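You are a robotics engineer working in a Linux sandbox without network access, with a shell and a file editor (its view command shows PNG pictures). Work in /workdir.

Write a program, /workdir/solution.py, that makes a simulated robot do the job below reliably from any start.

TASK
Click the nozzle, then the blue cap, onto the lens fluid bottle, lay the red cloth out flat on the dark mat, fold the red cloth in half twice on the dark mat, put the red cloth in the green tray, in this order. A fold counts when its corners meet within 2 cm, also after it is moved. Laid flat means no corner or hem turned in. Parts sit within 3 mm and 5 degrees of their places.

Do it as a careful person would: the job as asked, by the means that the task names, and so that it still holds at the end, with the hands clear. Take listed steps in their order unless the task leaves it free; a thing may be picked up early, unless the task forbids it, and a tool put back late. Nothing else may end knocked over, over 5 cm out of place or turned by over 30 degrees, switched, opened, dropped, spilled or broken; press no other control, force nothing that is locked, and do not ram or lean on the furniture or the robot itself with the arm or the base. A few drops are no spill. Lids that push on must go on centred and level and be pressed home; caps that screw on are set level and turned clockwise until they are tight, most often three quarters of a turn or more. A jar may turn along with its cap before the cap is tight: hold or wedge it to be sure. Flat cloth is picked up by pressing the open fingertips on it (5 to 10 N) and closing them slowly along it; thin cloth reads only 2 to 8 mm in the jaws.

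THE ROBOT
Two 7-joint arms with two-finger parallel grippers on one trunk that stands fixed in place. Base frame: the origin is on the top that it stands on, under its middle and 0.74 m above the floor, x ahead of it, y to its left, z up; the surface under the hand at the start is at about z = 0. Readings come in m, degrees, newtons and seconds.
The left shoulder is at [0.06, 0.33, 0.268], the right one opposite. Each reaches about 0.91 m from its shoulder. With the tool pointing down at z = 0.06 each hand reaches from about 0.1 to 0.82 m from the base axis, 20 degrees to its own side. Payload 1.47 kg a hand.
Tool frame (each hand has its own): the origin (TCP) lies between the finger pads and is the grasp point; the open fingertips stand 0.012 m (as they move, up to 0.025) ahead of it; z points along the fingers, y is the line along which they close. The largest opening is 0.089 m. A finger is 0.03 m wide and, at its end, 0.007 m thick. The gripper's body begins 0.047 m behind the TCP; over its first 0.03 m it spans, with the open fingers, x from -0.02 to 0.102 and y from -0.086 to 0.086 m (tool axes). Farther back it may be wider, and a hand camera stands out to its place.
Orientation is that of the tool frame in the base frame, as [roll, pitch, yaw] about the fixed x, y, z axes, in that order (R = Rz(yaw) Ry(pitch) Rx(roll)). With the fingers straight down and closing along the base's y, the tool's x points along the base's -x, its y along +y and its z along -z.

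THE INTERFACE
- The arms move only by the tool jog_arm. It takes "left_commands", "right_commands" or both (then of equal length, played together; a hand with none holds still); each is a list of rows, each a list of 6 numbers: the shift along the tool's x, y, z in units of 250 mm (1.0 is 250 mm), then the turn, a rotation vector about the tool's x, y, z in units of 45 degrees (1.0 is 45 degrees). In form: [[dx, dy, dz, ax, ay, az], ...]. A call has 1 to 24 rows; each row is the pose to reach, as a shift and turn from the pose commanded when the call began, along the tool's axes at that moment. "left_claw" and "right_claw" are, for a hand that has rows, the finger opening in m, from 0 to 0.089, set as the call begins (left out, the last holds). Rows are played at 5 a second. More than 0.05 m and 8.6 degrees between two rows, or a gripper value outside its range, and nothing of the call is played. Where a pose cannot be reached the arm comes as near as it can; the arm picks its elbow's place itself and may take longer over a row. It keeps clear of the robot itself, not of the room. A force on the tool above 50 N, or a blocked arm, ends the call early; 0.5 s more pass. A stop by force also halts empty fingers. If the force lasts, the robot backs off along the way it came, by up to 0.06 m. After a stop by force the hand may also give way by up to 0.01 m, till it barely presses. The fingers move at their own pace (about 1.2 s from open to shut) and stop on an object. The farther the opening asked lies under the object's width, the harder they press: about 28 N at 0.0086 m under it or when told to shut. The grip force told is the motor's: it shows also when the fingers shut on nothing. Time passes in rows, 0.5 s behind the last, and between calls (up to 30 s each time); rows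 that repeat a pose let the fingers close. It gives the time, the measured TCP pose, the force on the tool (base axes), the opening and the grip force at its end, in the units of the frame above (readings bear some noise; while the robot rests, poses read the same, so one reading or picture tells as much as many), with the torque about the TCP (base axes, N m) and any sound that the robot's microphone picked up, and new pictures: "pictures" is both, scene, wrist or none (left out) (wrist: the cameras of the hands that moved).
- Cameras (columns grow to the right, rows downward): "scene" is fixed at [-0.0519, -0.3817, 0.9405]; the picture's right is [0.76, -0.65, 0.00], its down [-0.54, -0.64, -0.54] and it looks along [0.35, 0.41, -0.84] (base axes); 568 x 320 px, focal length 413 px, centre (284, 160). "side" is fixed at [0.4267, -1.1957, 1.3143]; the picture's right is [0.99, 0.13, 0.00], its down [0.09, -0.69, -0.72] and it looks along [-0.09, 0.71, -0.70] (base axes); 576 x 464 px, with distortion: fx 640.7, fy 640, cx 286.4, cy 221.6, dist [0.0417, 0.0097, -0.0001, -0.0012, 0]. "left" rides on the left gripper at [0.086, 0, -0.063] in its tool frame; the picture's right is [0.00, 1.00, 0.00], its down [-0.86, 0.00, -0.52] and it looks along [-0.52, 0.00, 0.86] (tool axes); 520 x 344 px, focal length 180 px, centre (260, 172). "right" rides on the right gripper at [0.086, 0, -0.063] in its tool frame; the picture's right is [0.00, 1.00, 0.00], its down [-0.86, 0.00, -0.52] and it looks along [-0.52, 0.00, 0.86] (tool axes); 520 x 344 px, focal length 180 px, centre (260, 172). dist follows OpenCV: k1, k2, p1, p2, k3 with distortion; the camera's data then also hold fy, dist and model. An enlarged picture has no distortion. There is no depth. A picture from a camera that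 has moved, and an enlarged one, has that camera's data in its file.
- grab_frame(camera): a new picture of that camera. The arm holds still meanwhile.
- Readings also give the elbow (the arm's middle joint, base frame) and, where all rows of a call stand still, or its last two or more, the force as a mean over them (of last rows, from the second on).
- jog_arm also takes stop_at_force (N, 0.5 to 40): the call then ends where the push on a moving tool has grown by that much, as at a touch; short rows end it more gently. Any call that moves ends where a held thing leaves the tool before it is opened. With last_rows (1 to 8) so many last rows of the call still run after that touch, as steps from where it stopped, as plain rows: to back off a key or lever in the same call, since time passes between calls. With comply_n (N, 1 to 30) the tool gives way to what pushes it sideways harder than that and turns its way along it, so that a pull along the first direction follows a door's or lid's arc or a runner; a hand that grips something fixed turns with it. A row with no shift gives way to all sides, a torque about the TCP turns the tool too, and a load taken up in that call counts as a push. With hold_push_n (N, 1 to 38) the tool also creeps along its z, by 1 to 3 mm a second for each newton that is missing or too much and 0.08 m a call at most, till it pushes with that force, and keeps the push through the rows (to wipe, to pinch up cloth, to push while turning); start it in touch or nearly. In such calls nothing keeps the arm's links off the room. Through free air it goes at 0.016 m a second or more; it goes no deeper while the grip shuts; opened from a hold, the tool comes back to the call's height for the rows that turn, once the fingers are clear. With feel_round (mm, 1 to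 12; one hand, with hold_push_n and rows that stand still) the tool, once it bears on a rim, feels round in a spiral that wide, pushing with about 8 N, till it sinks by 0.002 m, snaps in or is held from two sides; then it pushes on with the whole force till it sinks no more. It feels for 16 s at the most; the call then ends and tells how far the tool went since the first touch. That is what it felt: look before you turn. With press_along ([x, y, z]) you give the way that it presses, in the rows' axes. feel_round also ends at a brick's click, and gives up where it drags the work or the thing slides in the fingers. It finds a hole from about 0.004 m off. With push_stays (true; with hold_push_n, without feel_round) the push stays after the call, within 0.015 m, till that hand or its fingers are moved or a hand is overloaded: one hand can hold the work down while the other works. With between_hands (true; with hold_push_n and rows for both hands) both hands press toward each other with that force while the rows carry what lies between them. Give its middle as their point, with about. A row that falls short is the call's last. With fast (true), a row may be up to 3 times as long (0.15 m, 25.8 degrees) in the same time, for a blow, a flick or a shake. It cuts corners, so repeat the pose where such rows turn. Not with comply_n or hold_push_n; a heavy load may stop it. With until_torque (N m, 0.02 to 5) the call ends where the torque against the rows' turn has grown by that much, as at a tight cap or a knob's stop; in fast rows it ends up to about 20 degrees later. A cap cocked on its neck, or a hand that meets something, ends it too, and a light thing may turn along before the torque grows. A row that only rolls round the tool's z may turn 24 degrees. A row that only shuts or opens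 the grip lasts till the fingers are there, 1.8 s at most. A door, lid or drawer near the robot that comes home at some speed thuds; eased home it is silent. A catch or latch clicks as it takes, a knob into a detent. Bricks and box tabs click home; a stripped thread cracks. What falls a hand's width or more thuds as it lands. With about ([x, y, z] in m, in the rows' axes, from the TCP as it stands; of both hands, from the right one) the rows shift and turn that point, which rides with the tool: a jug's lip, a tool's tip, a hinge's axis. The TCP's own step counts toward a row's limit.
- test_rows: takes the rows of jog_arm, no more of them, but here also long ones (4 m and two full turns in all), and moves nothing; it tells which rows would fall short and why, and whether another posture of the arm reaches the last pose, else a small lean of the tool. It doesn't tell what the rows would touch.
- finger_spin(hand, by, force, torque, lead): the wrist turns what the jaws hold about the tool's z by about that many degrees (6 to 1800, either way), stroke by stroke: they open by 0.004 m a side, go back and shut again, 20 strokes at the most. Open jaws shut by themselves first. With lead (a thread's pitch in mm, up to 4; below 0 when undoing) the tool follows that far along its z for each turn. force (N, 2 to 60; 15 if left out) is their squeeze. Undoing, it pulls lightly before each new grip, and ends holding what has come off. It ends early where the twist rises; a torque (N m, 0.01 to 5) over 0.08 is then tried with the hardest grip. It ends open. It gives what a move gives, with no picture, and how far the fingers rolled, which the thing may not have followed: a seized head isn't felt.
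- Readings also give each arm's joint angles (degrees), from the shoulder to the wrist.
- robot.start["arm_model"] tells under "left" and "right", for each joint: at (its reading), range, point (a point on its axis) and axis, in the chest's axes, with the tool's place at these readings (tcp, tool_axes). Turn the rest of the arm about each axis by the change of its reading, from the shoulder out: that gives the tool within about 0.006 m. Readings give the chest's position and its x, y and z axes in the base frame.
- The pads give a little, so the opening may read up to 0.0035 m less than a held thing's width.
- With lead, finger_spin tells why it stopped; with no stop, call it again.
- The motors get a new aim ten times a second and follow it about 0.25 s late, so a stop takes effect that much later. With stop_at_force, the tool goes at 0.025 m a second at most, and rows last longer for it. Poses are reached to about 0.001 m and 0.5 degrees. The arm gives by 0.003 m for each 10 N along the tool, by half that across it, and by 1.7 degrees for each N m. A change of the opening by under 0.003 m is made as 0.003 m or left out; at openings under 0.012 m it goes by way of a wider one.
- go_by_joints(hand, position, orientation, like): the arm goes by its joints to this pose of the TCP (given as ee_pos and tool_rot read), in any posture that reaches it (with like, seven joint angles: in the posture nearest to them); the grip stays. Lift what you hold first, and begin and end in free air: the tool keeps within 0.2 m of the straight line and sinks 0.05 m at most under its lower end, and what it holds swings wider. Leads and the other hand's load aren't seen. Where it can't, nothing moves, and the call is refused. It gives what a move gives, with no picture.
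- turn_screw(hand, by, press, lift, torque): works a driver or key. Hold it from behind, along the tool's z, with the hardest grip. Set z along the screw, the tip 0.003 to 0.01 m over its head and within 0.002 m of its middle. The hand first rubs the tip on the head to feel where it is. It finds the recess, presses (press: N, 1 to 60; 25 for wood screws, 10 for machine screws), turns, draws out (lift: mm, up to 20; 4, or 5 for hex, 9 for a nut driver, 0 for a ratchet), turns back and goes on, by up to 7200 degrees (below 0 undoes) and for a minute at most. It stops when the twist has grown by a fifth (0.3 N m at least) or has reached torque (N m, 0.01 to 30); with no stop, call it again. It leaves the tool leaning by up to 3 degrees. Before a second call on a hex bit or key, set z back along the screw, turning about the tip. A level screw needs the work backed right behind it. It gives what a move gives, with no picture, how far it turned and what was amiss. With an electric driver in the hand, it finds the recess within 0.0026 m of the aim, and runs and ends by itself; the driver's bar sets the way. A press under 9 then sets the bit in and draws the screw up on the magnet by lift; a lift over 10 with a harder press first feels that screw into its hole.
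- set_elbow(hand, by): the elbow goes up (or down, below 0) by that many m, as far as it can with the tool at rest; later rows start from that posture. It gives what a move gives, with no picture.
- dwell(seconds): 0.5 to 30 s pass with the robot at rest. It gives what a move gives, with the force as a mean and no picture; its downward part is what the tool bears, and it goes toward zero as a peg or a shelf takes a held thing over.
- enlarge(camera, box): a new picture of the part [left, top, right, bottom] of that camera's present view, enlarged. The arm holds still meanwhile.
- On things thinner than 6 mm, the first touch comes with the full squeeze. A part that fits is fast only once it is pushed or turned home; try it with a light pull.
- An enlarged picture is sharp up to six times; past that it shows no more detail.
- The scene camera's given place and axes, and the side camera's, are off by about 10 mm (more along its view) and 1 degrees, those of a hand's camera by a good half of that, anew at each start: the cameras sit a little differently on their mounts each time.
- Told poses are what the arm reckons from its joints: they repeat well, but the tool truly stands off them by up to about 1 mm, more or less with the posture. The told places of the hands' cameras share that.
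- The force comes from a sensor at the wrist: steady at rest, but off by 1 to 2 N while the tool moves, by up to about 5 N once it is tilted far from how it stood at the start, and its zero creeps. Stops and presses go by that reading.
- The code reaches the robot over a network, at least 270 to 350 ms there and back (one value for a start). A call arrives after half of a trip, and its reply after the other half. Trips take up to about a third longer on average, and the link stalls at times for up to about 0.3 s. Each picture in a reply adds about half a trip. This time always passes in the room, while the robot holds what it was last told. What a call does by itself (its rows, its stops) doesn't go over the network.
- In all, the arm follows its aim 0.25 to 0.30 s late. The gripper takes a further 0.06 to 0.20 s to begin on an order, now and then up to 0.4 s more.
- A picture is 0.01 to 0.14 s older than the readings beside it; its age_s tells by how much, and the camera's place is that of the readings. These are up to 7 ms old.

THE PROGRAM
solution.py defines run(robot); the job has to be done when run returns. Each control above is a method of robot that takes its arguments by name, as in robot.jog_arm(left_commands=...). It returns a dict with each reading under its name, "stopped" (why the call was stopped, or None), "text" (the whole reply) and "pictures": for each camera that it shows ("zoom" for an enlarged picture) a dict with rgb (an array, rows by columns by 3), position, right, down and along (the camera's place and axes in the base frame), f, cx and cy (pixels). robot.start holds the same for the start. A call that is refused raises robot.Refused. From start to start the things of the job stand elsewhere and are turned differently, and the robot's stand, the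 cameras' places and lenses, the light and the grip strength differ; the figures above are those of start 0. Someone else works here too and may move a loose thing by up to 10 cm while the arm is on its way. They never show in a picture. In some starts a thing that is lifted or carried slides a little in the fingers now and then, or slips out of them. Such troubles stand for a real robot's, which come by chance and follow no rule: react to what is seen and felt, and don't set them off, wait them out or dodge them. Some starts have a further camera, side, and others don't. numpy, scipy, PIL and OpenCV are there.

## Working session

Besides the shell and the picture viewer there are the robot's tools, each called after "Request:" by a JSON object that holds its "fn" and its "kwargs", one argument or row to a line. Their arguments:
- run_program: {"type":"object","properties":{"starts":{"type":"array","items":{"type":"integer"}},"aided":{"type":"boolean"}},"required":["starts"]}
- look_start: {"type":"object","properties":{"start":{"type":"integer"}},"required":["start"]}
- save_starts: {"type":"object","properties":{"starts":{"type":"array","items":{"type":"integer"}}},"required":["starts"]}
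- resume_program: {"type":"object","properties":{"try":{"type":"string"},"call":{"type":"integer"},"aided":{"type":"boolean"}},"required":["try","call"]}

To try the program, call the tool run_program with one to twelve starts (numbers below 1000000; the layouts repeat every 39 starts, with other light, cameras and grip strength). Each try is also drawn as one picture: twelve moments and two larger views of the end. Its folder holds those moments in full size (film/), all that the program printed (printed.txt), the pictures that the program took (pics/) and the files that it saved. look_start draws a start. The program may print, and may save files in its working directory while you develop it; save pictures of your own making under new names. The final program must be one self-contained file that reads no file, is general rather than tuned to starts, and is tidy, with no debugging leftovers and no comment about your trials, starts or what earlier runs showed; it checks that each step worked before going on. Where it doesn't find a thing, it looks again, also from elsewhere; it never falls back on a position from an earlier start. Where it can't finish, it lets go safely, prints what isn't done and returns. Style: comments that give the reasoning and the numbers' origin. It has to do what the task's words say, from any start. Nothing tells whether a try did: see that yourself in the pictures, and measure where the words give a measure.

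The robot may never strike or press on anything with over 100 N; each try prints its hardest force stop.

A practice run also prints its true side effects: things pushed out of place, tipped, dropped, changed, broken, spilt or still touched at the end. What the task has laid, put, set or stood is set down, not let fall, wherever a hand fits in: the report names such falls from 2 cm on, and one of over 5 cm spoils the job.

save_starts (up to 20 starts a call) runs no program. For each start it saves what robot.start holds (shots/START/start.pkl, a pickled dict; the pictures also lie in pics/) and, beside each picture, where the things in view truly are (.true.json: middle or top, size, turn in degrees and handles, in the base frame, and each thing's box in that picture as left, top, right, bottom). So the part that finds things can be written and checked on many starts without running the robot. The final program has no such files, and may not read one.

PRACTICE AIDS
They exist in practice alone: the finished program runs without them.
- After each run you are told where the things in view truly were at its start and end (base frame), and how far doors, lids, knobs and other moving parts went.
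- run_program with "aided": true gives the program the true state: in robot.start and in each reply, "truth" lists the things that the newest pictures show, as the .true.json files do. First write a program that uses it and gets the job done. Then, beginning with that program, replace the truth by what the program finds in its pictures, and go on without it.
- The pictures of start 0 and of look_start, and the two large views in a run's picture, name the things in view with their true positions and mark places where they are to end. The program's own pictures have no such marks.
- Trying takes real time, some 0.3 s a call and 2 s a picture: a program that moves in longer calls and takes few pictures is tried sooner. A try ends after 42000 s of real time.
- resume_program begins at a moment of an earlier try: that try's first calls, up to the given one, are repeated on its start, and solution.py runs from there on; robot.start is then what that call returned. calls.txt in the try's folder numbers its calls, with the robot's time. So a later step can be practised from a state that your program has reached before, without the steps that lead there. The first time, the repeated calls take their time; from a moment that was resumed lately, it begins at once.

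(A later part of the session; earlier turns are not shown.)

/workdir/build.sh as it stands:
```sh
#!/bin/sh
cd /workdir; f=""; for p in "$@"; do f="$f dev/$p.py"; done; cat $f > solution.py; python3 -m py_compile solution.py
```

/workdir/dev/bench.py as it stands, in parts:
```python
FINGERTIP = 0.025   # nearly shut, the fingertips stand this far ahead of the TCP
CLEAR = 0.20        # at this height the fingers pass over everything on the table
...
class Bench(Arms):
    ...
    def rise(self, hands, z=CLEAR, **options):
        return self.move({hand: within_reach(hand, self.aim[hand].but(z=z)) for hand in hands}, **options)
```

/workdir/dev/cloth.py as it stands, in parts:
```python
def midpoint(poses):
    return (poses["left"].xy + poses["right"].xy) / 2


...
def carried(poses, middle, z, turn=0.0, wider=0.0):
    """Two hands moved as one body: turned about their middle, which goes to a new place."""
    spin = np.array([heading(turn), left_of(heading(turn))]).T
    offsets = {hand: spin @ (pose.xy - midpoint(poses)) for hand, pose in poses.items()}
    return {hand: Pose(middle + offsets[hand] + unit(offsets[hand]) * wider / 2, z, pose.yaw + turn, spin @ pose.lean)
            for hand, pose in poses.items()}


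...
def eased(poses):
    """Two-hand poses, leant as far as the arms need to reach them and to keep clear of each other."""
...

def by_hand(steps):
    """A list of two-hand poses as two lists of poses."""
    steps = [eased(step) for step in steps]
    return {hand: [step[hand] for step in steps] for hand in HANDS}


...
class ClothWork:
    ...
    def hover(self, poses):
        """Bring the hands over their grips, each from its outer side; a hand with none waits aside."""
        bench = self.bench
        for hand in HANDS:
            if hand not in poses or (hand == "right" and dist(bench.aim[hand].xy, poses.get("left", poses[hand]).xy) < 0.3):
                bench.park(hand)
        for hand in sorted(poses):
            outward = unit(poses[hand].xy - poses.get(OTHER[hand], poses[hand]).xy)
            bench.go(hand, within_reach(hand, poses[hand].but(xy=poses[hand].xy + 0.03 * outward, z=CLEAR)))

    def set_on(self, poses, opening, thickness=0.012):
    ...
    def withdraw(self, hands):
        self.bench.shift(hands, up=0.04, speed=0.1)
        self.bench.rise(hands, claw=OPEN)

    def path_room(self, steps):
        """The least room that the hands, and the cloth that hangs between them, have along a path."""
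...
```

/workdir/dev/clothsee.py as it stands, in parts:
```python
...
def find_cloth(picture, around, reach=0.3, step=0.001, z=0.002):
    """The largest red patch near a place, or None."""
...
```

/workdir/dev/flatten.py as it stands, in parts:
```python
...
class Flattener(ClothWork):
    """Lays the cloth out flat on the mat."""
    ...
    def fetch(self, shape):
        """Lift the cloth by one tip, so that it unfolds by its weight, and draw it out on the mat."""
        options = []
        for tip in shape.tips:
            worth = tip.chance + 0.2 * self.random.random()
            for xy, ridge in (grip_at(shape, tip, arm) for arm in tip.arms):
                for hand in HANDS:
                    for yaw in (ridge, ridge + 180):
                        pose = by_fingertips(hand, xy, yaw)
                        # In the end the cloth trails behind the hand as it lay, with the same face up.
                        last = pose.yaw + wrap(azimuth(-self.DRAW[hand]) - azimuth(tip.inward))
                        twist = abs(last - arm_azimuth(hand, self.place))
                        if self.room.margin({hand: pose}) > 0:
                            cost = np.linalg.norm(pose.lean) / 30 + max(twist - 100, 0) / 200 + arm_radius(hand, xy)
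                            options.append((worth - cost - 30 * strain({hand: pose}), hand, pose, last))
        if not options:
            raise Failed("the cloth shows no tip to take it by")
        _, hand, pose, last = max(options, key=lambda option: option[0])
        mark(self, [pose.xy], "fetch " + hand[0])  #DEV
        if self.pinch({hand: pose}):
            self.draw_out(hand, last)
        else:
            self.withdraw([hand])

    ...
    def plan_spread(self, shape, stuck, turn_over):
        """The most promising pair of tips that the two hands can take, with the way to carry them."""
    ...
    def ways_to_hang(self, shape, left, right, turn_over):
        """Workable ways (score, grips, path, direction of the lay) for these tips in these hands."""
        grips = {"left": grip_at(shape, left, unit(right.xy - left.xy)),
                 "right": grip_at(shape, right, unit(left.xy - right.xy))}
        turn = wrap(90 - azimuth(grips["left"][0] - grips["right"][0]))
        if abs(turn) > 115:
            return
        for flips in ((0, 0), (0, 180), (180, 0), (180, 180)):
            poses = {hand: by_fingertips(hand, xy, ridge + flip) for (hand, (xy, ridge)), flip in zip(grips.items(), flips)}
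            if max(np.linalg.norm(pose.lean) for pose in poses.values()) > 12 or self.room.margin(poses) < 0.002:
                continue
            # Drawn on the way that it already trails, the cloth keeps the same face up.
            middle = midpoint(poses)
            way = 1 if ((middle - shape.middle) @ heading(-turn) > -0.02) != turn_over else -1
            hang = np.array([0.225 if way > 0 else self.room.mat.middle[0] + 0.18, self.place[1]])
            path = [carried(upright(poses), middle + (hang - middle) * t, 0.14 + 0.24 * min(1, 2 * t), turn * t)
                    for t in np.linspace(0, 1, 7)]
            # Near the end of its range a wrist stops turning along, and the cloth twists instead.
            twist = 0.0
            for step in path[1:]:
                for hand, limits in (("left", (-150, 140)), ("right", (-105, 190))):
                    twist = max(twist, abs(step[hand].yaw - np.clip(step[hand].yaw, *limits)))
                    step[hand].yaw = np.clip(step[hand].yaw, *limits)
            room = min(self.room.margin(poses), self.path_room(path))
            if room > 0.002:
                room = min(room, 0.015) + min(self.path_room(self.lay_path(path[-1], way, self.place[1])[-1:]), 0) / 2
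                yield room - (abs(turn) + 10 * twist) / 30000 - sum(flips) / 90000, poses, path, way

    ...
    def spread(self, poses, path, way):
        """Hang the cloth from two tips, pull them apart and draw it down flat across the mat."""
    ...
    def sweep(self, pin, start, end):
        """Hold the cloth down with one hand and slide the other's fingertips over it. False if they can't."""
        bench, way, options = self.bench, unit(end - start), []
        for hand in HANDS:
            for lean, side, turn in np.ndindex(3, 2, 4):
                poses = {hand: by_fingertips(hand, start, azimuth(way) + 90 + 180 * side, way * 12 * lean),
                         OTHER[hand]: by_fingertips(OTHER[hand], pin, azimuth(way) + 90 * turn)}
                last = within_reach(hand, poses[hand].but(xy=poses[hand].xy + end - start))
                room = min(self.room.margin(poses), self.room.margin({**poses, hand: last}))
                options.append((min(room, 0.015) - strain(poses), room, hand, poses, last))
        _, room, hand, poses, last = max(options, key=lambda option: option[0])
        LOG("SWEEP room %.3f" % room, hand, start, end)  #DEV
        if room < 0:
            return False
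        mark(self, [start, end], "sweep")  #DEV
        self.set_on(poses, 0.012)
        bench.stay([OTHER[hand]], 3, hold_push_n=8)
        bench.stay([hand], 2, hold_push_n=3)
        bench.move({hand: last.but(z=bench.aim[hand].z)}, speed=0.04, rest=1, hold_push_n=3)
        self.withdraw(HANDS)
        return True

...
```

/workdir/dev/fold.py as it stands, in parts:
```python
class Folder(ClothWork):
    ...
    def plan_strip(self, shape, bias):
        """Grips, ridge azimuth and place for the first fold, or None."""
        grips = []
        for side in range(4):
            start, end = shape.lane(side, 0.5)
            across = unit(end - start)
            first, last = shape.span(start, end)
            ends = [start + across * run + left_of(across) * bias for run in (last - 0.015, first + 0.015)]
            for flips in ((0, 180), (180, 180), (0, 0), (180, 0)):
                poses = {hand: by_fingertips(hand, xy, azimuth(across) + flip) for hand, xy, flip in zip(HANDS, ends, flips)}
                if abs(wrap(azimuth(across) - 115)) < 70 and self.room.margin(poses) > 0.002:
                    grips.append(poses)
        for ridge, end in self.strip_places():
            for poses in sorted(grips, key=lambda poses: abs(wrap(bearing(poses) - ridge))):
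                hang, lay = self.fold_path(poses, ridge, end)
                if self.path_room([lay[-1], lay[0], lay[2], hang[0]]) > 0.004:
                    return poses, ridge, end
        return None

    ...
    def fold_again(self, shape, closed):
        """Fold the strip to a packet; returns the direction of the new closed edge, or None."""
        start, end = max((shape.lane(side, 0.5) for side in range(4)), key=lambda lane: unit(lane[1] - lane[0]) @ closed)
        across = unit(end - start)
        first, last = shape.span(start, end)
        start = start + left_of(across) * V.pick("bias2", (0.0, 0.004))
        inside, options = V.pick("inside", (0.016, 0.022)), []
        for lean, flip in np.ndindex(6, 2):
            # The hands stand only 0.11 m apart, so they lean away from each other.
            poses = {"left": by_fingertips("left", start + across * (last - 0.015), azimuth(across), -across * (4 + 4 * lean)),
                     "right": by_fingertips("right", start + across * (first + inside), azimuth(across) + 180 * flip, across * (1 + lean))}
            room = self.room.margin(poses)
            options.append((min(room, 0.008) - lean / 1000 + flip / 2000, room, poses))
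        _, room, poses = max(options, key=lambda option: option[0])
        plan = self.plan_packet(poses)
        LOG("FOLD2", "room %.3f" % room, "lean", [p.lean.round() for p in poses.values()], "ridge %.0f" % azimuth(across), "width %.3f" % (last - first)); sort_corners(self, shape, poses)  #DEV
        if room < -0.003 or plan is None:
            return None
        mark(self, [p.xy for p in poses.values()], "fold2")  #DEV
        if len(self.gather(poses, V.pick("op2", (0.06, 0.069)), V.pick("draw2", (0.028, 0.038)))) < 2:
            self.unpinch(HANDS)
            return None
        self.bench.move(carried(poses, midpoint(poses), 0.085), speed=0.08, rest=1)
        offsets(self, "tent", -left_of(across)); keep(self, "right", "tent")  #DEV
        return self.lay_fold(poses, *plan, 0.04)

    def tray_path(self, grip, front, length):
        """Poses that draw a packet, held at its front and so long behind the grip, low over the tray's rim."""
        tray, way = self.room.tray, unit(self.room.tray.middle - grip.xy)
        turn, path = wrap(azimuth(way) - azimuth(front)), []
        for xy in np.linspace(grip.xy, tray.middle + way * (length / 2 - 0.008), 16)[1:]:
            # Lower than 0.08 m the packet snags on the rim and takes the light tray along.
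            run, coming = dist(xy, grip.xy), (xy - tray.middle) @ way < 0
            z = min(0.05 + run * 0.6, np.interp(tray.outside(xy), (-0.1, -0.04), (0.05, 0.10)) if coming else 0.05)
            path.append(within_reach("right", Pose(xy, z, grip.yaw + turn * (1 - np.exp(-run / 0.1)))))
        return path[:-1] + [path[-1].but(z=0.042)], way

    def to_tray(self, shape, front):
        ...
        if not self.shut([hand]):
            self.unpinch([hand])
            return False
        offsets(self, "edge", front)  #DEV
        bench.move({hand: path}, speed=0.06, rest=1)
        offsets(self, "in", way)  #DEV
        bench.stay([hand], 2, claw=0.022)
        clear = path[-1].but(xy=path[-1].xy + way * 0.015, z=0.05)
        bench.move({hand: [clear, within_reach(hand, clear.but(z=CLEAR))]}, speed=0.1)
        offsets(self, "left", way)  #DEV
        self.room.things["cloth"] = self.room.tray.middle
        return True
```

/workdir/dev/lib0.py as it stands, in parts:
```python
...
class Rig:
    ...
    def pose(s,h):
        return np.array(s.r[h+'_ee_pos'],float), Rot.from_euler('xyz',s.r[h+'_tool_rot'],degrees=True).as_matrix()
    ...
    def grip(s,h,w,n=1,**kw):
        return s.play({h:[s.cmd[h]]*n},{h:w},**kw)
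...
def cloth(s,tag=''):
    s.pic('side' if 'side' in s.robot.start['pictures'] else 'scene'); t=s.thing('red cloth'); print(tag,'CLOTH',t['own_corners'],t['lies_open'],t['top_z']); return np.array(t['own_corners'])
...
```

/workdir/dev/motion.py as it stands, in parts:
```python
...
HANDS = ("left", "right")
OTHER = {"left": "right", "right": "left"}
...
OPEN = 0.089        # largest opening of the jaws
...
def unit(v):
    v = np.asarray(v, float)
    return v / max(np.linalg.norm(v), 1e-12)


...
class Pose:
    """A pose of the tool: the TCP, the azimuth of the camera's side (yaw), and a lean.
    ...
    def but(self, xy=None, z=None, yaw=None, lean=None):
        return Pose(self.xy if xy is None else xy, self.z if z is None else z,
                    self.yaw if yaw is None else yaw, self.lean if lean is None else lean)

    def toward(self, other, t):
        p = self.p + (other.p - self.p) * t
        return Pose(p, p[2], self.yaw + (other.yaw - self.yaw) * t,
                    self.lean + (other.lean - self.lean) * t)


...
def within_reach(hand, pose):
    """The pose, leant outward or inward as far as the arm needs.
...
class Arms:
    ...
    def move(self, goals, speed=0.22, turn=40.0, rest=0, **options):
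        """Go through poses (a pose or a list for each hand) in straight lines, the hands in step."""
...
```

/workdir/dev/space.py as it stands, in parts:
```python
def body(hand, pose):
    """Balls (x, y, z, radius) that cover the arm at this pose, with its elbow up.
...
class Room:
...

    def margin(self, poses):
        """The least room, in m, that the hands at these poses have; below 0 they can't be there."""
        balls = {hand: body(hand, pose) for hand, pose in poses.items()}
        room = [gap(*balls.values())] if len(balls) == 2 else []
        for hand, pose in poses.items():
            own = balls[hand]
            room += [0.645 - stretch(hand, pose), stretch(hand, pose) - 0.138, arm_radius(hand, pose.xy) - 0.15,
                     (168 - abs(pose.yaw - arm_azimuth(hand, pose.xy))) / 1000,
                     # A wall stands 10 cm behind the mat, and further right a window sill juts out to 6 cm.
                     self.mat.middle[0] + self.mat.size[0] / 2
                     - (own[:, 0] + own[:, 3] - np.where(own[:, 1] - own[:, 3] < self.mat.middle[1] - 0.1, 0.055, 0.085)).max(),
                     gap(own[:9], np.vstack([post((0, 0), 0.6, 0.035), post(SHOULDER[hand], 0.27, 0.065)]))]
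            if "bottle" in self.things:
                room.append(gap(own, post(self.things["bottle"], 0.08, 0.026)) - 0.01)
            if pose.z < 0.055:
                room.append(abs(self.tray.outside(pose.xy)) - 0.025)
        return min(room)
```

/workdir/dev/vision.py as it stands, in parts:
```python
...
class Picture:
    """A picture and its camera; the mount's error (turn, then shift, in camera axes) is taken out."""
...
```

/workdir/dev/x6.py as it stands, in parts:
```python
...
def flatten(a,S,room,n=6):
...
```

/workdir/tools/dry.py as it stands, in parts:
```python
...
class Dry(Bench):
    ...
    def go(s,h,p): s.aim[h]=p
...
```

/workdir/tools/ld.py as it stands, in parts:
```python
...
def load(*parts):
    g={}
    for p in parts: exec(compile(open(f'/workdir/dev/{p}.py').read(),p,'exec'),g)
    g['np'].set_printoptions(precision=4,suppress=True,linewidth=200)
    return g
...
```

```bash
cd /workdir && cat dev/devtools.py dev/aid.py dev/aid2.py dev/r8.py dev/x3.py tools/dry.py
```

```text
# ---------------------------------------------------------------- dev only
import time, json, pickle, traceback
np.set_printoptions(precision=4, suppress=True, linewidth=200)
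_LOG=open('log.txt','w'); _T0=time.time()
def LOG(*a): print(*a,file=_LOG,flush=True)
def extra(r):
    return ' / '.join(l for l in r['text'].split('\n') if not l.startswith(('time','left_','right_','chest')) and 'joints allow' not in l)
class Spy:
    """wraps robot: logs each call, keeps truth"""
    def __init__(s,robot):
        s._r=robot; s.start=robot.start; s.Refused=robot.Refused; s.truth={}; s.n=0; s._t(robot.start)
    def _t(s,r):
        for t in r.get('truth') or []: s.truth[t['name']]=t
    def __getattr__(s,name):
        f=getattr(s._r,name)
        def g(**kw):
            r=f(**kw); s._t(r); s.n+=1
            if name in ('jog_arm','go_by_joints','dwell','set_elbow'):
                hs=[h for h in HANDS if h+'_commands' in kw or kw.get('hand')==h] or HANDS
                o={k:v for k,v in kw.items() if not k.endswith('commands') and k not in ('like','orientation','position')}
                LOG(f"  #{s.n} {name} t{r['time']} real{time.time()-_T0:.0f}",o,*[f"| {h[0]} n{len(kw.get(h+'_commands',[]))} {r[h+'_ee_pos']} F{r[h+'_contact_force']} w{r[h+'_grip_width']} g{r[h+'_grasp_force']} J{[round(j) for j in r[h+'_joint angles']]}" for h in hs],extra(r)[:260])
            return r
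        return g
def truecloth(a,tag=''):
    a.note(a.robot.grab_frame(camera='scene')) if 'red cloth' not in a.robot.truth or tag!='nopic' else None
    t=a.robot.truth['red cloth']; LOG(tag,'CLOTH',t['own_corners'],'open',t['lies_open'],'top',t['top_z']); return np.array(t['own_corners'])
def project(pic,P):
    d=np.asarray(P,float)-pic['position']; z=d@pic['along']
    return np.stack([pic['cx']+pic['f']*(d@pic['right'])/z, pic['cy']+pic['f']*(d@pic['down'])/z],-1)
def snap(a,cam,P=None,zoom=1,name=None):
    pic=a.note(a.robot.grab_frame(camera=cam))['pictures'][cam]
    if P is not None:
        u,v=project(pic,P); H,W=pic['rgb'].shape[:2]; w,h=W/zoom,H/zoom
        l=np.clip(u-w/2,0,W-w); t=np.clip(v-h/2,0,H-h)
        pic=a.robot.enlarge(camera=cam,box=[int(l),int(t),int(l+w),int(t+h)])['pictures']['zoom']
    if name: cv2.imwrite(f'v_{name}.png',pic['rgb'][:,:,::-1])
    return pic
def variant(robot):
    return int(abs(robot.start['right_ee_pos'][0]*1e4+robot.start['left_ee_pos'][1]*1e4))

class Var:
    def __init__(s): s.rng=np.random.default_rng(0); s.now={}
    def pick(s,name,opts):
        v=opts[int(s.rng.integers(len(opts)))]; s.now[name]=v; LOG('PICK',name,v); return v
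V=Var(); DATA=[]; COUNT=[0]
def spread_of(C): return max(dist(a,b) for a in C for b in C)
def truth(w,tag,shot=False):
    b=w.bench; pic=b.note(b.robot.grab_frame(camera='scene'))['pictures']['scene']; t=b.robot.truth['red cloth']; C=np.array(t['own_corners'])
    if shot:
        u,v=project(pic,(C.mean(0)+b.aim['right'].p)/2); l=np.clip(u-130,0,568-260); tp=np.clip(v-73,0,320-146)
        z=b.robot.enlarge(camera='scene',box=[int(l),int(tp),int(l+260),int(tp+146)])['pictures']['zoom']; cv2.imwrite(f's_{COUNT[0]:02d}_{tag}.jpg',z['rgb'][:,:,::-1])
    LOG('TRUTH',tag,C.tolist(),'open',t['lies_open'],'top',t['top_z'],'d',[round(dist(C[i],C[j])*1000) for i,j in ((0,1),(1,2),(2,3),(3,0),(0,2),(1,3))]); return C
def keep(w,hand,tag):
    b=w.bench; pic=b.picture(hand); DATA.append(dict(tag=tag,n=COUNT[0],pic=pic.data,mount=b.mounts[hand],truth=b.robot.truth['red cloth'],hand=hand,aim={h:(p.p,p.yaw,p.lean) for h,p in b.aim.items()}))
def label(w,sh,pic,hand,tag):
    b=w.bench; t=b.robot.truth['red cloth']; C=np.array(t['own_corners']); COUNT[0]+=1
    for tip in sh.tips:
        d=np.linalg.norm(C[:,:2]-tip.xy,axis=1); tip.k=int(np.argmin(d)) if d.min()<0.011 else None; tip.high=tip.k is not None and C[tip.k,2]>0.004
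    LOG('LOOK',COUNT[0],tag,'call',b.robot.n,'t',b.reading['time'],'area %.3f'%(sh.area/SIDE**2),'open',t['lies_open'],'top',t['top_z'],'sides',(sh.sides*1000).round(),'miss',(sh.missing*1000).round(),'d',[round(dist(C[i],C[j])*1000) for i,j in ((0,1),(1,2),(2,3),(3,0),(0,2),(1,3))],[(tp.k,round(tp.angle)) for tp in sh.tips])
    DATA.append(dict(tag=tag,n=COUNT[0],pic=pic.data,mount=b.mounts[hand],truth=t,mid=sh.middle)); pickle.dump(DATA,open('data.pkl','wb'))
    im=np.ascontiguousarray(np.clip(sh.plan.rgb,0,255).astype(np.uint8)[::-1,:,::-1]); w.im=im; w.plan=sh.plan; w.name=f'v_{COUNT[0]:02d}{tag}.jpg'; sh.C=C
    for q in C: x,y=sh.plan.cell(q[:2]).astype(int); cv2.circle(im,(x,len(im)-1-y),3,(0,255,255),-1)
    cv2.putText(im,'%.2f'%t['lies_open'],(420,40),0,1.1,(255,255,255),2); cv2.imwrite(w.name,im)
def mark(w,pts,note=''):
    for p in pts: x,y=w.plan.cell(p).astype(int); cv2.circle(w.im,(x,len(w.im)-1-y),8,(255,255,0),2)
    cv2.putText(w.im,note,(10,505),0,1.1,(255,255,255),2); cv2.imwrite(w.name,w.im)
def setup(robot):
    b=Bench(Spy(robot)); T=b.robot.truth; V.rng=np.random.default_rng(variant(robot)); pics=[]
    b.park('left')
    for h,xy,z,yaw in (('right',(0.36,0.0),0.36,-80),('right',(0.26,-0.03),0.40,10),('right',(0.28,0.03),0.42,100),('left',(0.38,0.18),0.45,0),('left',(0.36,0.12),0.36,-100),('left',(0.38,0.25),0.40,90)):
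        pics.append((h,b.look(h,xy,z,yaw).data))
    mat=find_mat([Picture(p) for _,p in pics]); b.mounts,mat,res,_=calibrate(pics,mat); r=b.room
    r.mat=mat; r.tray=Rectangle(T['green tray']['centre'][:2],T['green tray']['yaw'],(0.222,0.222)); r.things['bottle']=np.array(T['lens fluid bottle']['centre'][:2]); r.things['cloth']=np.array(T['red cloth']['centre'][:2])
    b.parking['left']=Pose((0.26,max(0.48,mat.middle[1]+0.36)),0.28,10)
    pickle.dump((b.mounts,mat.middle,mat.yaw,mat.size),open('calib.pkl','wb')); return b
ORDER=[None]
def true_now(w):
    b=w.bench; b.note(b.robot.grab_frame(camera='scene')); return b.robot.truth['red cloth']
def sort_corners(w,sh,poses):
    u=heading(bearing(poses)); e=-left_of(u); C=sh.C[:,:2]-midpoint(poses)
    if np.ptp(C@u)>0.2: ORDER[0]=sorted(range(4),key=lambda k:(C[k]@u<0,C[k]@e<0)); ORDER[1:]=[1]   # frontL backL frontR backR
    else:
        bottom=(ORDER[0][0],ORDER[0][2]); ORDER[0]=sorted(range(4),key=lambda k:(C[k]@e<0,(k not in bottom)==(C[k]@e>0))); ORDER[1:]=[2]  # outer front, inner front, ...
    LOG('OFF before',ORDER[1],'e',(C[ORDER[0]]@e*1000).round().tolist(),'u',(C[ORDER[0]]@u*1000).round().tolist())
def offsets(w,tag,way):
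    t=true_now(w); C=np.array(t['own_corners'])[ORDER[0]]; b=w.bench; P=C[:,:2]-(b.aim['right'].xy if tag in('edge','in','left') else midpoint(b.aim))
    sp=spread_of(C) if ORDER[1]==2 else max(dist(C[0],C[1]),dist(C[2],C[3]))
    LOG('OFF',tag,ORDER[1],'e',(P@way*1000).round().tolist(),'u',(P@left_of(way)*1000).round().tolist(),'z',(C[:,2]*1000).round().tolist(),'top',t['top_z'],'spread',round(sp*1000))
def run(robot):
    global DEEP
    b=setup(robot); fl=Flattener(b); fo=Folder(b); LOG('PLACE',fl.place); DEEP=V.pick('deep',(0.032,0.045)); out=[]
    for cycle in range(CYCLES):
        if time.time()-_T0>LIMIT: break
        try:
            n0=COUNT[0]; sh=fl.lay_flat(); LOG('STAGE flat',COUNT[0]-n0); out.append('flat%d'%(COUNT[0]-n0))
            closed=fo.fold_once(sh)
            if closed is None: LOG('STAGE fold1 none'); out.append('none1'); fl.fetch(fl.view(tag='x')); continue
            sh=fo.view(tag='strip'); LOG('STAGE fold1')
            if not (0.115<sh.sides.min() and np.sort(sh.sides)[1]<0.17 and np.sort(sh.sides)[2]>0.26): out.append('badstrip'); continue
            front=fo.fold_again(sh,closed)
            if front is None: LOG('STAGE fold2 none'); out.append('none2'); continue
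            sh=fo.view(tag='packet'); LOG('STAGE fold2 spread %.0f'%(1000*spread_of(sh.C))); out.append('P%.0f'%(1000*spread_of(sh.C)))
            if sh.sides.max()>0.19: continue
            ok=fo.to_tray(sh,front)
            sh=fo.view(tag='tray'); T=b.robot.truth['green tray']; LOG('STAGE tray',ok,'spread %.0f'%(1000*spread_of(sh.C)),'traymoved %.3f'%dist(T['centre'][:2],b.room.tray.middle)); out.append('T%.0f'%(1000*spread_of(sh.C)))
            b.room.tray=Rectangle(T['centre'][:2],T['yaw'],(0.222,0.222))
        except (Failed,robot.Refused) as e: LOG('EXC',repr(e)[:300]); out.append('EXC'); b.stay(HANDS,claw=0.05); fl.withdraw(HANDS)
        except Exception: LOG('EXC',traceback.format_exc()); out.append('BUG'); break
    print(*out)
CYCLES=3; LIMIT=2200; ROUNDS=16; LAYS=2
import os
PARK={'left':Pose((0.25,0.50),0.30,-20),'right':Pose((0.30,-0.33),0.30,0)}
NAMES=('lens fluid bottle','white dropper nozzle','blue dropper cap')
def tr(a,tag):
    a.note(a.robot.grab_frame(camera='right'))
    LOG(tag,[(n[:5],a.robot.truth[n]['centre'],a.robot.truth[n]['tilt']) for n in NAMES if n in a.robot.truth])
def run(robot):
    a=Arms(Spy(robot)); T=a.robot.truth; LOG(os.getcwd()); v=variant(robot)
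    F=dict(speed=0.3,turn=80,fast=True,rest=2)
    a.move(PARK,**F)
    a.move({'right':camera_over('right',(0.26,-0.1),0.42,10)},**F); tr(a,'start')
    off=(0,0.001,0.002,0.003)[v%4]; LOG('OFFSET',off)
    for name,zg,top in ((NAMES[1],0.027,0.074),(NAMES[2],0.028,0.093)):
        P=np.array(T[name]['centre'][:2]); B=np.array(T[NAMES[0]]['centre'][:2])
        others=[np.array(T[n]['centre'][:2]) for n in NAMES if n!=name]
        yaw=wrist_yaw('right',P,azimuth(P-B))
        if abs(yaw-arm_azimuth('right',P))>130: yaw=wrist_yaw('right',P,yaw+180) if dist(P,B)>0.16 else yaw
        G=Pose(P,0.14,yaw)
        a.move({'right':G},claw=0.05)
        a.move({'right':G.but(z=zg)},speed=0.1,rest=1)
        a.stay(['right'],claw=0.0)
        snap(a,'right',name=name[:4]+'_held')
        H=Pose(B+heading(v)*off,0.14,arm_azimuth('right',B)-30)
        a.move({'right':[G,H,H.but(z=top+zg+0.012)]},speed=0.15,rest=1)
        snap(a,'right',[*B,top],3,name=name[:4]+'_over'); tr(a,'over')
        a.move({'right':H.but(z=top+zg-0.03)},speed=0.015,stop_at_force=3)
        tr(a,'touch')
        for f in (8,15,25,36):
            a.stay(['right'],4,hold_push_n=f)
        tr(a,'pushed')
        snap(a,'right',[*B,top],3,name=name[:4]+'_pushed')
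        a.stay(['right'],claw=0.06)
        a.move({'right':a.aim['right'].but(z=0.16)},speed=0.1,rest=1)
        tr(a,'after'); snap(a,'right',[*B,top],5,name=name[:4]+'_z_after')
import sys,json,glob,time,os,pickle,collections
os.chdir('/tmp'); g={}; exec(open('/workdir/solution.py').read(),g); globals().update(g)
out=[]; g['LOG']=lambda *a:out.append(' '.join(map(str,a)))
for n in ('mark','offsets','sort_corners','keep'): g[n]=lambda *a,**k:None
g['DEEP']=0.04
class Dry(Bench):
    def __init__(s,start):
        T={}
        for f in glob.glob(f'/workdir/shots/{start%39}/pics/*.true.json'):
            for t in json.load(open(f))['things']: T[t['name']]=t
        r=s.room=Room(); r.mat=Rectangle(T['dark mat']['top'][:2],0,(0.45,0.5)); r.tray=Rectangle(T['green tray']['centre'][:2],T['green tray']['yaw'],(0.222,0.222)); r.things=dict(bottle=np.array(T['lens fluid bottle']['centre'][:2]),cloth=0)
        s.parking={'left':Pose((0.26,max(0.48,r.mat.middle[1]+0.36)),0.28,10),'right':Pose((0.33,-0.27),0.30,0)}; s.aim=dict(s.parking); s.worst=1; s.reading=collections.defaultdict(float)
    def play(s,paths,claw=None,**o):
        for i in range(0,len(next(iter(paths.values()))),2):
            m=s.room.margin({**s.aim,**{h:p[i] for h,p in paths.items()}})
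            if m<s.worst: s.worst=m; s.at={h:(p[i].p.round(2),round(p[i].yaw)) for h,p in paths.items()}
        for h,p in paths.items(): s.aim[h]=p[-1]
        return True
    def go(s,h,p): s.aim[h]=p
    def touch(s,h,p,t=0): s.aim[h]=p
    def opening(s,h): return 0.002
if __name__=='__main__':
  for f in sorted(glob.glob('/workdir/runs/%s*/data.pkl'%sys.argv[1])):
    st=int(f.split('start')[1].split('/')[0]); row=[]
    for d in pickle.load(open(f,'rb')):
        if 'mid' not in d: continue
        sh=find_cloth(Picture(d['pic'],d['mount']),d['mid'],0.26); C=np.array(d['truth']['own_corners'])
        for t in sh.tips: q=np.linalg.norm(C[:,:2]-t.xy,axis=1); t.k=int(np.argmin(q)) if q.min()<0.011 else None
        b=Dry(st); fl=Flattener(b); fo=Folder(b); out.clear(); t0=time.time()
        if d['tag']=='strip': r='F2' if fo.fold_again(sh,heading(35)) is not None else 'noF2'
        elif d['tag']=='packet': r='T' if fo.to_tray(sh,heading(-60)) else 'noT'
        elif d['tag']=='flat':
            it=iter([sh]); fl.view=lambda tag:next(it)
            try: fl.lay_flat(); r='F1' if fo.fold_once(sh) is not None else 'noF1'
            except StopIteration:
                p=[l for l in out if l.startswith(('PAIR','SWEEP'))]; r=('sw' if p[-1].startswith('SW') else 'p'+''.join(x[0] for x in p[-1].split()[1:3])+('o' if 'True' in p[-1] else '')) if p else 'fetch'
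        else: continue
        row.append('%.2f:%s%s'%(d['truth']['lies_open'],r,'(%d)'%(b.worst*1000) if b.worst<-0.005 else ''))
        if b.worst<-0.02 and len(sys.argv)>2: print('    ',row[-1],b.at)
    print(st,*row)
```

```bash
cd /workdir && python3 - <<'E'
import re
s=open('dev/flatten.py').read()
s=s.replace("""            room = min(self.room.margin(poses), self.path_room(path))
""","""            lifting = {hand: poses[hand].toward(pose, 0.5) for hand, pose in eased(path[0]).items()}
            room = min(self.room.margin(poses), self.room.margin(lifting), self.path_room(path))
""")
open('dev/flatten.py','w').write(s)
s=open('dev/fold.py').read()
s=s.replace("""            path.append(within_reach("right", Pose(xy, z, grip.yaw + turn * (1 - np.exp(-run / 0.1)))))
        return path[:-1] + [path[-1].but(z=0.042)], way
""","""            path.append(self.room.off_wall("right", Pose(xy, z, grip.yaw + turn * (1 - np.exp(-run / 0.1)))))
        return path[:-1] + [path[-1].but(z=0.042)], way
""")
s=s.replace("""bench.move({hand: [clear, within_reach(hand, clear.but(z=CLEAR))]}, speed=0.1)""","""bench.move({hand: [self.room.off_wall(hand, step) for step in (clear, clear.but(z=CLEAR))]}, speed=0.1)""")
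open('dev/fold.py','w').write(s)
s=open('dev/space.py').read()
s=s.replace("""                     # A wall stands 10 cm behind the mat, and further right a window sill juts out to 6 cm.
                     self.mat.middle[0] + self.mat.size[0] / 2
                     - (own[:, 0] + own[:, 3] - np.where(own[:, 1] - own[:, 3] < self.mat.middle[1] - 0.1, 0.055, 0.085)).max(),
""","""                     self.before_wall(own),
""")
s=s.replace("""    def margin(self, poses):""","""    def before_wall(self, balls):
        \"\"\"A wall stands 10 cm behind the mat, and further right a window sill juts out to 6 cm.\"\"\"
        free = np.where(balls[:, 1] - balls[:, 3] < self.mat.middle[1] - 0.1, 0.055, 0.085)
        return float((self.mat.middle[0] + self.mat.size[0] / 2 + free - balls[:, 0] - balls[:, 3]).min())

    def off_wall(self, hand, pose):
        \"\"\"The pose, leant back about the fingertips as far as the arm's reach and the wall ask for.\"\"\"
        for lean in range(0, 36, 3):
            leant = within_reach(hand, pose.but(lean=pose.lean + (lean, 0)))
            leant = leant.but(xy=pose.xy - FINGERTIP * (leant.R - pose.R)[:2, 2])
            if self.before_wall(body(hand, leant)) > 0.003:
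                break
        return leant

    def margin(self, poses):""")
open('dev/space.py','w').write(s)
E
./build.sh motion vision space clothsee bench cloth flatten fold devtools aid aid2 r8 && timeout 500 python3 tools/dry.py 023 v 2>&1 | tail -30
```

```text
118 0.29:fetch 0.43:p03 0.63:p21 0.48:p1N 0.43:p10 0.40:p10 0.34:p12(-6) 0.36:p1N 0.34:p21 0.35:p21
122 0.28:fetch 0.41:fetch 0.63:pN0 0.82:sw 0.79:sw 0.81:p1N(-6) 0.89:p12 0.85:sw 0.97:F1 0.49:F2
     0.28:T(-23) {'right': (array([ 0.4 , -0.07,  0.05]), 10)}
157 0.29:fetch 0.44:p0N 0.57:pN2 0.76:p03 0.94:sw 0.96:F1(-7) 0.50:F2 0.28:T(-23)
     0.90:p10(-37) {'left': (array([0.64, 0.31, 0.16]), 159), 'right': (array([0.33, 0.33, 0.16]), 166)}
161 0.28:fetch 0.44:p10 0.71:p30 0.97:p21 0.90:sw 0.90:p10(-37) 0.91:p21 0.88:p21 0.91:p21 0.90:p21
40 0.29:fetch 0.46:p0N 0.67:p10 0.80:sw 0.86:pN0 0.68:pN2 0.40:p32(-8) 0.42:p2N 0.45:p0N 0.55:p0N
41 0.29:fetch 0.32:pN1 0.51:p21 0.62:p21 0.40:p2N 0.41:p3N 0.43:pN3 0.64:pNN 0.72:p1N 0.71:p2N
42 0.31:fetch 0.30:pN1 0.46:pN2 0.45:p3N(-9) 0.77:sw 0.72:p10 0.95:p10o 0.94:p10o 0.96:p10o 0.93:sw
44 0.28:fetch 0.41:pN0 0.77:p30 0.92:p12 0.97:sw 0.98:sw 0.98:sw 0.97:sw 0.95:sw 0.94:sw
47 0.31:fetch 0.34:pN0 0.53:p10 0.94:sw 0.95:sw 0.92:p03 0.95:sw 0.97:sw 0.98:F1 0.51:F2 0.28:T
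65 0.31:fetch 0.29:pNN 0.44:pNN 0.76:sw 0.53:pN0 0.93:sw 0.96:sw 0.80:p0N 0.44:pN0 0.49:pN0
79 0.29:fetch 0.59:p03 0.93:sw 0.97:F1(-8) 0.92:sw 0.94:p10 0.97:sw 0.49:F2
83 0.28:fetch 0.50:p10 0.70:pN0 0.77:p30 0.92:p21 0.93:sw 0.97:F1 0.50:F2 0.30:T
```

```bash
cd /workdir && python3 - <<'E'
s=open('dev/flatten.py').read()
s=s.replace("""            lifting = {hand: poses[hand].toward(pose, 0.5) for hand, pose in eased(path[0]).items()}
            room = min(self.room.margin(poses), self.room.margin(lifting), self.path_room(path))
""","""            steps = [poses] + [eased(step) for step in path]
            halfway = [{hand: a[hand].toward(b[hand], 0.5) for hand in HANDS} for a, b in zip(steps, steps[1:])]
            room = min(self.path_room(path), *(self.room.margin(step) + 0.005 for step in halfway))
""")
open('dev/flatten.py','w').write(s)
E
./build.sh motion vision space clothsee bench cloth flatten fold devtools aid aid2 r8 && timeout 500 python3 tools/dry.py 023 v 2>&1 | tail -30
```

```text
118 0.29:fetch 0.43:p03 0.63:p21 0.48:p1N 0.43:p10 0.40:p10 0.34:p12(-6) 0.36:p1N 0.34:p21 0.35:p21
122 0.28:fetch 0.41:fetch 0.63:pN0 0.82:sw 0.79:sw 0.81:p1N(-6) 0.89:p12 0.85:sw 0.97:F1 0.49:F2
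     0.28:T(-23) {'right': (array([ 0.4 , -0.07,  0.05]), 10)}
157 0.29:fetch 0.44:p0N 0.57:pN2 0.76:p03 0.94:sw 0.96:F1(-7) 0.50:F2 0.28:T(-23)
     0.90:p10(-37) {'left': (array([0.64, 0.31, 0.16]), 159), 'right': (array([0.33, 0.33, 0.16]), 166)}
161 0.28:fetch 0.44:p10 0.71:p30 0.97:p21 0.90:sw 0.90:p10(-37) 0.91:p21 0.88:p21 0.91:p21 0.90:p21
40 0.29:fetch 0.46:p0N 0.67:p10 0.80:sw 0.86:pN0 0.68:pN2 0.40:p32(-8) 0.42:p2N 0.45:p0N 0.55:p0N
41 0.29:fetch 0.32:pN1 0.51:p21 0.62:p21 0.40:p2N 0.41:p3N 0.43:pN3 0.64:pNN 0.72:p1N 0.71:p2N
42 0.31:fetch 0.30:pN1 0.46:pN2 0.45:p3N 0.77:sw 0.72:p10 0.95:p10o 0.94:p10o 0.96:p10o 0.93:sw
44 0.28:fetch 0.41:pN0 0.77:p30 0.92:p12 0.97:sw 0.98:sw 0.98:sw 0.97:sw 0.95:sw 0.94:sw
47 0.31:fetch 0.34:pN0 0.53:p10 0.94:sw 0.95:sw 0.92:p03 0.95:sw 0.97:sw 0.98:F1 0.51:F2 0.28:T
65 0.31:fetch 0.29:pNN 0.44:pNN 0.76:sw 0.53:pN0 0.93:sw 0.96:sw 0.80:p0N 0.44:pN0 0.49:pN0
79 0.29:fetch 0.59:p03 0.93:sw 0.97:F1(-8) 0.92:sw 0.94:p10 0.97:sw 0.49:F2
83 0.28:fetch 0.50:p10 0.70:pN0 0.77:p30 0.92:p21 0.93:sw 0.97:F1 0.50:F2 0.30:T
```

```bash
cd /workdir && cat > /tmp/t1.py <<'E'
import sys; sys.argv=['x']
exec(open('/workdir/tools/dry.py').read().split("if __name__")[0])
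f=glob.glob('/workdir/runs/023_start157/data.pkl')[0]
for d in pickle.load(open(f,'rb')):
    if 'mid' not in d or d['tag']!='flat' or abs(d['truth']['lies_open']-0.90)>0.006: continue
    sh=find_cloth(Picture(d['pic'],d['mount']),d['mid'],0.26)
    for t in sh.tips: t.k=None
    b=Dry(157); fl=Flattener(b); poses,path,way=fl.plan_spread(sh,False,False)
    for s in [poses]+[eased(p) for p in path]: print({h:(p.p.round(3),round(p.yaw),p.lean.round()) for h,p in s.items()}, round(b.room.margin(s),3))
    op=Dry.play
    def pl(s,paths,claw=None,**o):
        s.worst=1; r=op(s,paths,claw,**o); print('play',len(next(iter(paths.values()))),o,round(s.worst,3)); return r
    Dry.play=pl
    fl.spread(poses,path,way)
E
python3 /tmp/t1.py
```

```text
(no output)
```

```bash
cd /workdir && sed -i "s#023_start157#023_start161#; s#Dry(157)#Dry(161)#" /tmp/t1.py && timeout 200 python3 /tmp/t1.py 2>&1 | head -50
```

```text
{'left': (array([0.368, 0.352, 0.025]), 93, array([0., 0.])), 'right': (array([0.345, 0.085, 0.025]), -98, array([0., 0.]))} 0.014
{'left': (array([0.368, 0.352, 0.14 ]), 93, array([0., 0.])), 'right': (array([0.345, 0.085, 0.14 ]), -98, array([0., 0.]))} 0.014
{'left': (array([0.404, 0.352, 0.22 ]), 94, array([0., 0.])), 'right': (array([0.385, 0.085, 0.22 ]), -98, array([0., 0.]))} 0.019
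{'left': (array([0.441, 0.352, 0.3  ]), 94, array([0., 0.])), 'right': (array([0.425, 0.086, 0.3  ]), -97, array([0., 0.]))} 0.023
{'left': (array([0.477, 0.353, 0.38 ]), 95, array([0., 0.])), 'right': (array([0.465, 0.086, 0.38 ]), -96, array([0., 0.]))} 0.026
{'left': (array([0.513, 0.353, 0.38 ]), 96, array([0., 0.])), 'right': (array([0.505, 0.086, 0.38 ]), -95, array([4., 4.]))} 0.028
{'left': (array([0.549, 0.353, 0.38 ]), 97, array([0., 0.])), 'right': (array([0.545, 0.086, 0.38 ]), -94, array([9., 8.]))} 0.03
{'left': (array([0.585, 0.354, 0.38 ]), 98, array([0., 0.])), 'right': (array([0.585, 0.086, 0.38 ]), -93, array([14., 11.]))} 0.028
play 5 {} 0.014
play 2 {'hold_push_n': 6} 0.014
play 1 {} 0.014
play 2 {} 0.014
play 15 {} 0.014
play 8 {'stop_at_force': 2} 0.028
play 6 {} 0.028
play 17 {} 0.017
play 1 {} 0.017
play 2 {'hold_push_n': 5} 0.017
play 7 {'hold_push_n': 5} 0.008
play 3 {} 0.009
play 3 {} 0.014
{'left': (array([0.617, 0.309, 0.025]), 159, array([0., 0.])), 'right': (array([0.354, 0.333, 0.025]), 166, array([3., 7.]))} 0.007
{'left': (array([0.617, 0.309, 0.14 ]), 159, array([0., 0.])), 'right': (array([0.354, 0.327, 0.14 ]), 166, array([ 4., 24.]))} 0.007
{'left': (array([0.632, 0.329, 0.22 ]), 140, array([0., 0.])), 'right': (array([0.372, 0.276, 0.22 ]), 182, array([ 3., 14.]))} 0.008
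{'left': (array([0.637, 0.347, 0.3  ]), 140, array([0., 0.])), 'right': (array([0.4  , 0.228, 0.3  ]), 190, array([3., 5.]))} 0.011
{'left': (array([0.632, 0.36 , 0.38 ]), 140, array([0., 0.])), 'right': (array([0.438, 0.181, 0.38 ]), 190, array([ 7., 10.]))} 0.015
{'left': (array([0.62 , 0.367, 0.38 ]), 140, array([0., 0.])), 'right': (array([0.483, 0.141, 0.38 ]), 190, array([7., 7.]))} 0.026
{'left': (array([0.603, 0.364, 0.38 ]), 140, array([0., 0.])), 'right': (array([0.534, 0.109, 0.38 ]), 190, array([10., 10.]))} 0.021
{'left': (array([0.583, 0.352, 0.38 ]), 140, array([0., 0.])), 'right': (array([0.587, 0.088, 0.38 ]), 190, array([14., 11.]))} 0.016
Traceback (most recent call last):
  File "/tmp/t1.py", line 14, in <module>
    fl.spread(poses,path,way)
    ~~~~~~~~~^^^^^^^^^^^^^^^^
  File "<string>", line 1008, in spread
  File "<string>", line 768, in pinch
  File "<string>", line 759, in set_on
  File "<string>", line 187, in move
  File "/tmp/t1.py", line 12, in pl
    s.worst=1; r=op(s,paths,claw,**o); print('play',len(next(iter(paths.values()))),o,round(s.worst,3)); return r
                 ~~^^^^^^^^^^^^^^^^^^
  File "/tmp/t1.py", line 12, in pl
    s.worst=1; r=op(s,paths,claw,**o); print('play',len(next(iter(paths.values()))),o,round(s.worst,3)); return r
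                 ~~^^^^^^^^^^^^^^^^^^
  File "/tmp/t1.py", line 12, in pl
    s.worst=1; r=op(s,paths,claw,**o); print('play',len(next(iter(paths.values()))),o,round(s.worst,3)); return r
                 ~~^^^^^^^^^^^^^^^^^^
RecursionError: maximum recursion depth exceeded
```

```bash
cd /workdir && python3 - <<'E'
s=open('dev/cloth.py').read()
s=s.replace('''def by_hand(steps):''','''def above(poses):
    """Where hands come to their grips and leave them: high over them, and two hands 6 cm farther apart."""
    if len(poses) == 2:
        return eased(carried(poses, midpoint(poses), CLEAR, wider=0.06))
    return {hand: within_reach(hand, pose.but(z=CLEAR)) for hand, pose in poses.items()}


def by_hand(steps):''')
s=s.replace('''        for hand in sorted(poses):
            outward = unit(poses[hand].xy - poses.get(OTHER[hand], poses[hand]).xy)
            bench.go(hand, within_reach(hand, poses[hand].but(xy=poses[hand].xy + 0.03 * outward, z=CLEAR)))
''','''        for hand, pose in sorted(above(poses).items()):
            bench.go(hand, pose)
''')
s=s.replace('''        self.bench.rise(hands, claw=OPEN)
''','''        self.bench.move(above({hand: self.bench.aim[hand] for hand in hands}), claw=OPEN)

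    def grip_room(self, poses):
        """The least room that the hands have at these grips and on their way down to them."""
        room = self.room.margin(poses)
        return min(room, self.room.margin(above(poses)) + 0.005) if room > -0.01 else room
''')
open('dev/cloth.py','w').write(s)
s=open('dev/flatten.py').read()
s=s.replace("if self.room.margin({hand: pose}) > 0:","if self.grip_room({hand: pose}) > 0:")
s=s.replace("> 12 or self.room.margin(poses) < 0.002:","> 12 or self.grip_room(poses) < 0.002:")
s=s.replace("room = min(self.room.margin(poses), self.room.margin({**poses, hand: last}))","room = min(self.grip_room(poses), self.grip_room({**poses, hand: last}))")
open('dev/flatten.py','w').write(s)
s=open('dev/fold.py').read()
s=s.replace("< 70 and self.room.margin(poses) > 0.002:","< 70 and self.grip_room(poses) > 0.002:")
s=s.replace("            room = self.room.margin(poses)\n","            room = self.grip_room(poses)\n")
open('dev/fold.py','w').write(s)
E
./build.sh motion vision space clothsee bench cloth flatten fold devtools aid aid2 r8 && timeout 550 python3 tools/dry.py 023 v 2>&1 | tail -30
```

```text
118 0.29:fetch 0.43:p03 0.63:p21 0.48:p1N 0.43:p10 0.40:p10 0.34:p10 0.36:p1N 0.34:p21 0.35:p21
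122 0.28:fetch 0.41:fetch 0.63:pN0 0.82:sw 0.79:sw 0.81:p1N 0.89:p12 0.85:sw 0.97:F1 0.49:F2
     0.28:T(-23) {'right': (array([ 0.4 , -0.07,  0.05]), 10)}
157 0.29:fetch 0.44:p0N 0.57:pN2 0.76:p03 0.94:sw 0.96:F1(-7) 0.50:F2 0.28:T(-23)
161 0.28:fetch 0.44:p10 0.71:p30 0.97:p21 0.90:sw 0.90:p10 0.91:p21 0.88:p21 0.91:p21 0.90:p21
40 0.29:fetch 0.46:p0N 0.67:p10 0.80:sw 0.86:pN0 0.68:pN2 0.40:p2N 0.42:p2N 0.45:p0N 0.55:p0N
41 0.29:fetch 0.32:pN1 0.51:p21 0.62:p21 0.40:p2N 0.41:p3N 0.43:pN3 0.64:pNN 0.72:p1N 0.71:p2N
42 0.31:fetch 0.30:pN1 0.46:pN2 0.45:p3N 0.77:sw 0.72:p10 0.95:p10o 0.94:p10o 0.96:p10o 0.93:sw
44 0.28:fetch 0.41:pN0 0.77:p30 0.92:p12 0.97:sw 0.98:sw 0.98:sw 0.97:sw 0.95:sw 0.94:sw
47 0.31:fetch 0.34:pN0 0.53:p10 0.94:sw 0.95:sw 0.92:p03 0.95:sw 0.97:sw 0.98:F1 0.51:F2 0.28:T
65 0.31:fetch 0.29:pNN 0.44:pNN 0.76:sw 0.53:pN0 0.93:sw 0.96:sw 0.80:p0N 0.44:pN0 0.49:pN0
79 0.29:fetch 0.59:p03 0.93:sw 0.97:F1(-8) 0.92:sw 0.94:p10 0.97:sw 0.49:F2
83 0.28:fetch 0.50:p10 0.70:pN0 0.77:p30 0.92:p21 0.93:sw 0.97:F1 0.50:F2 0.30:T
```

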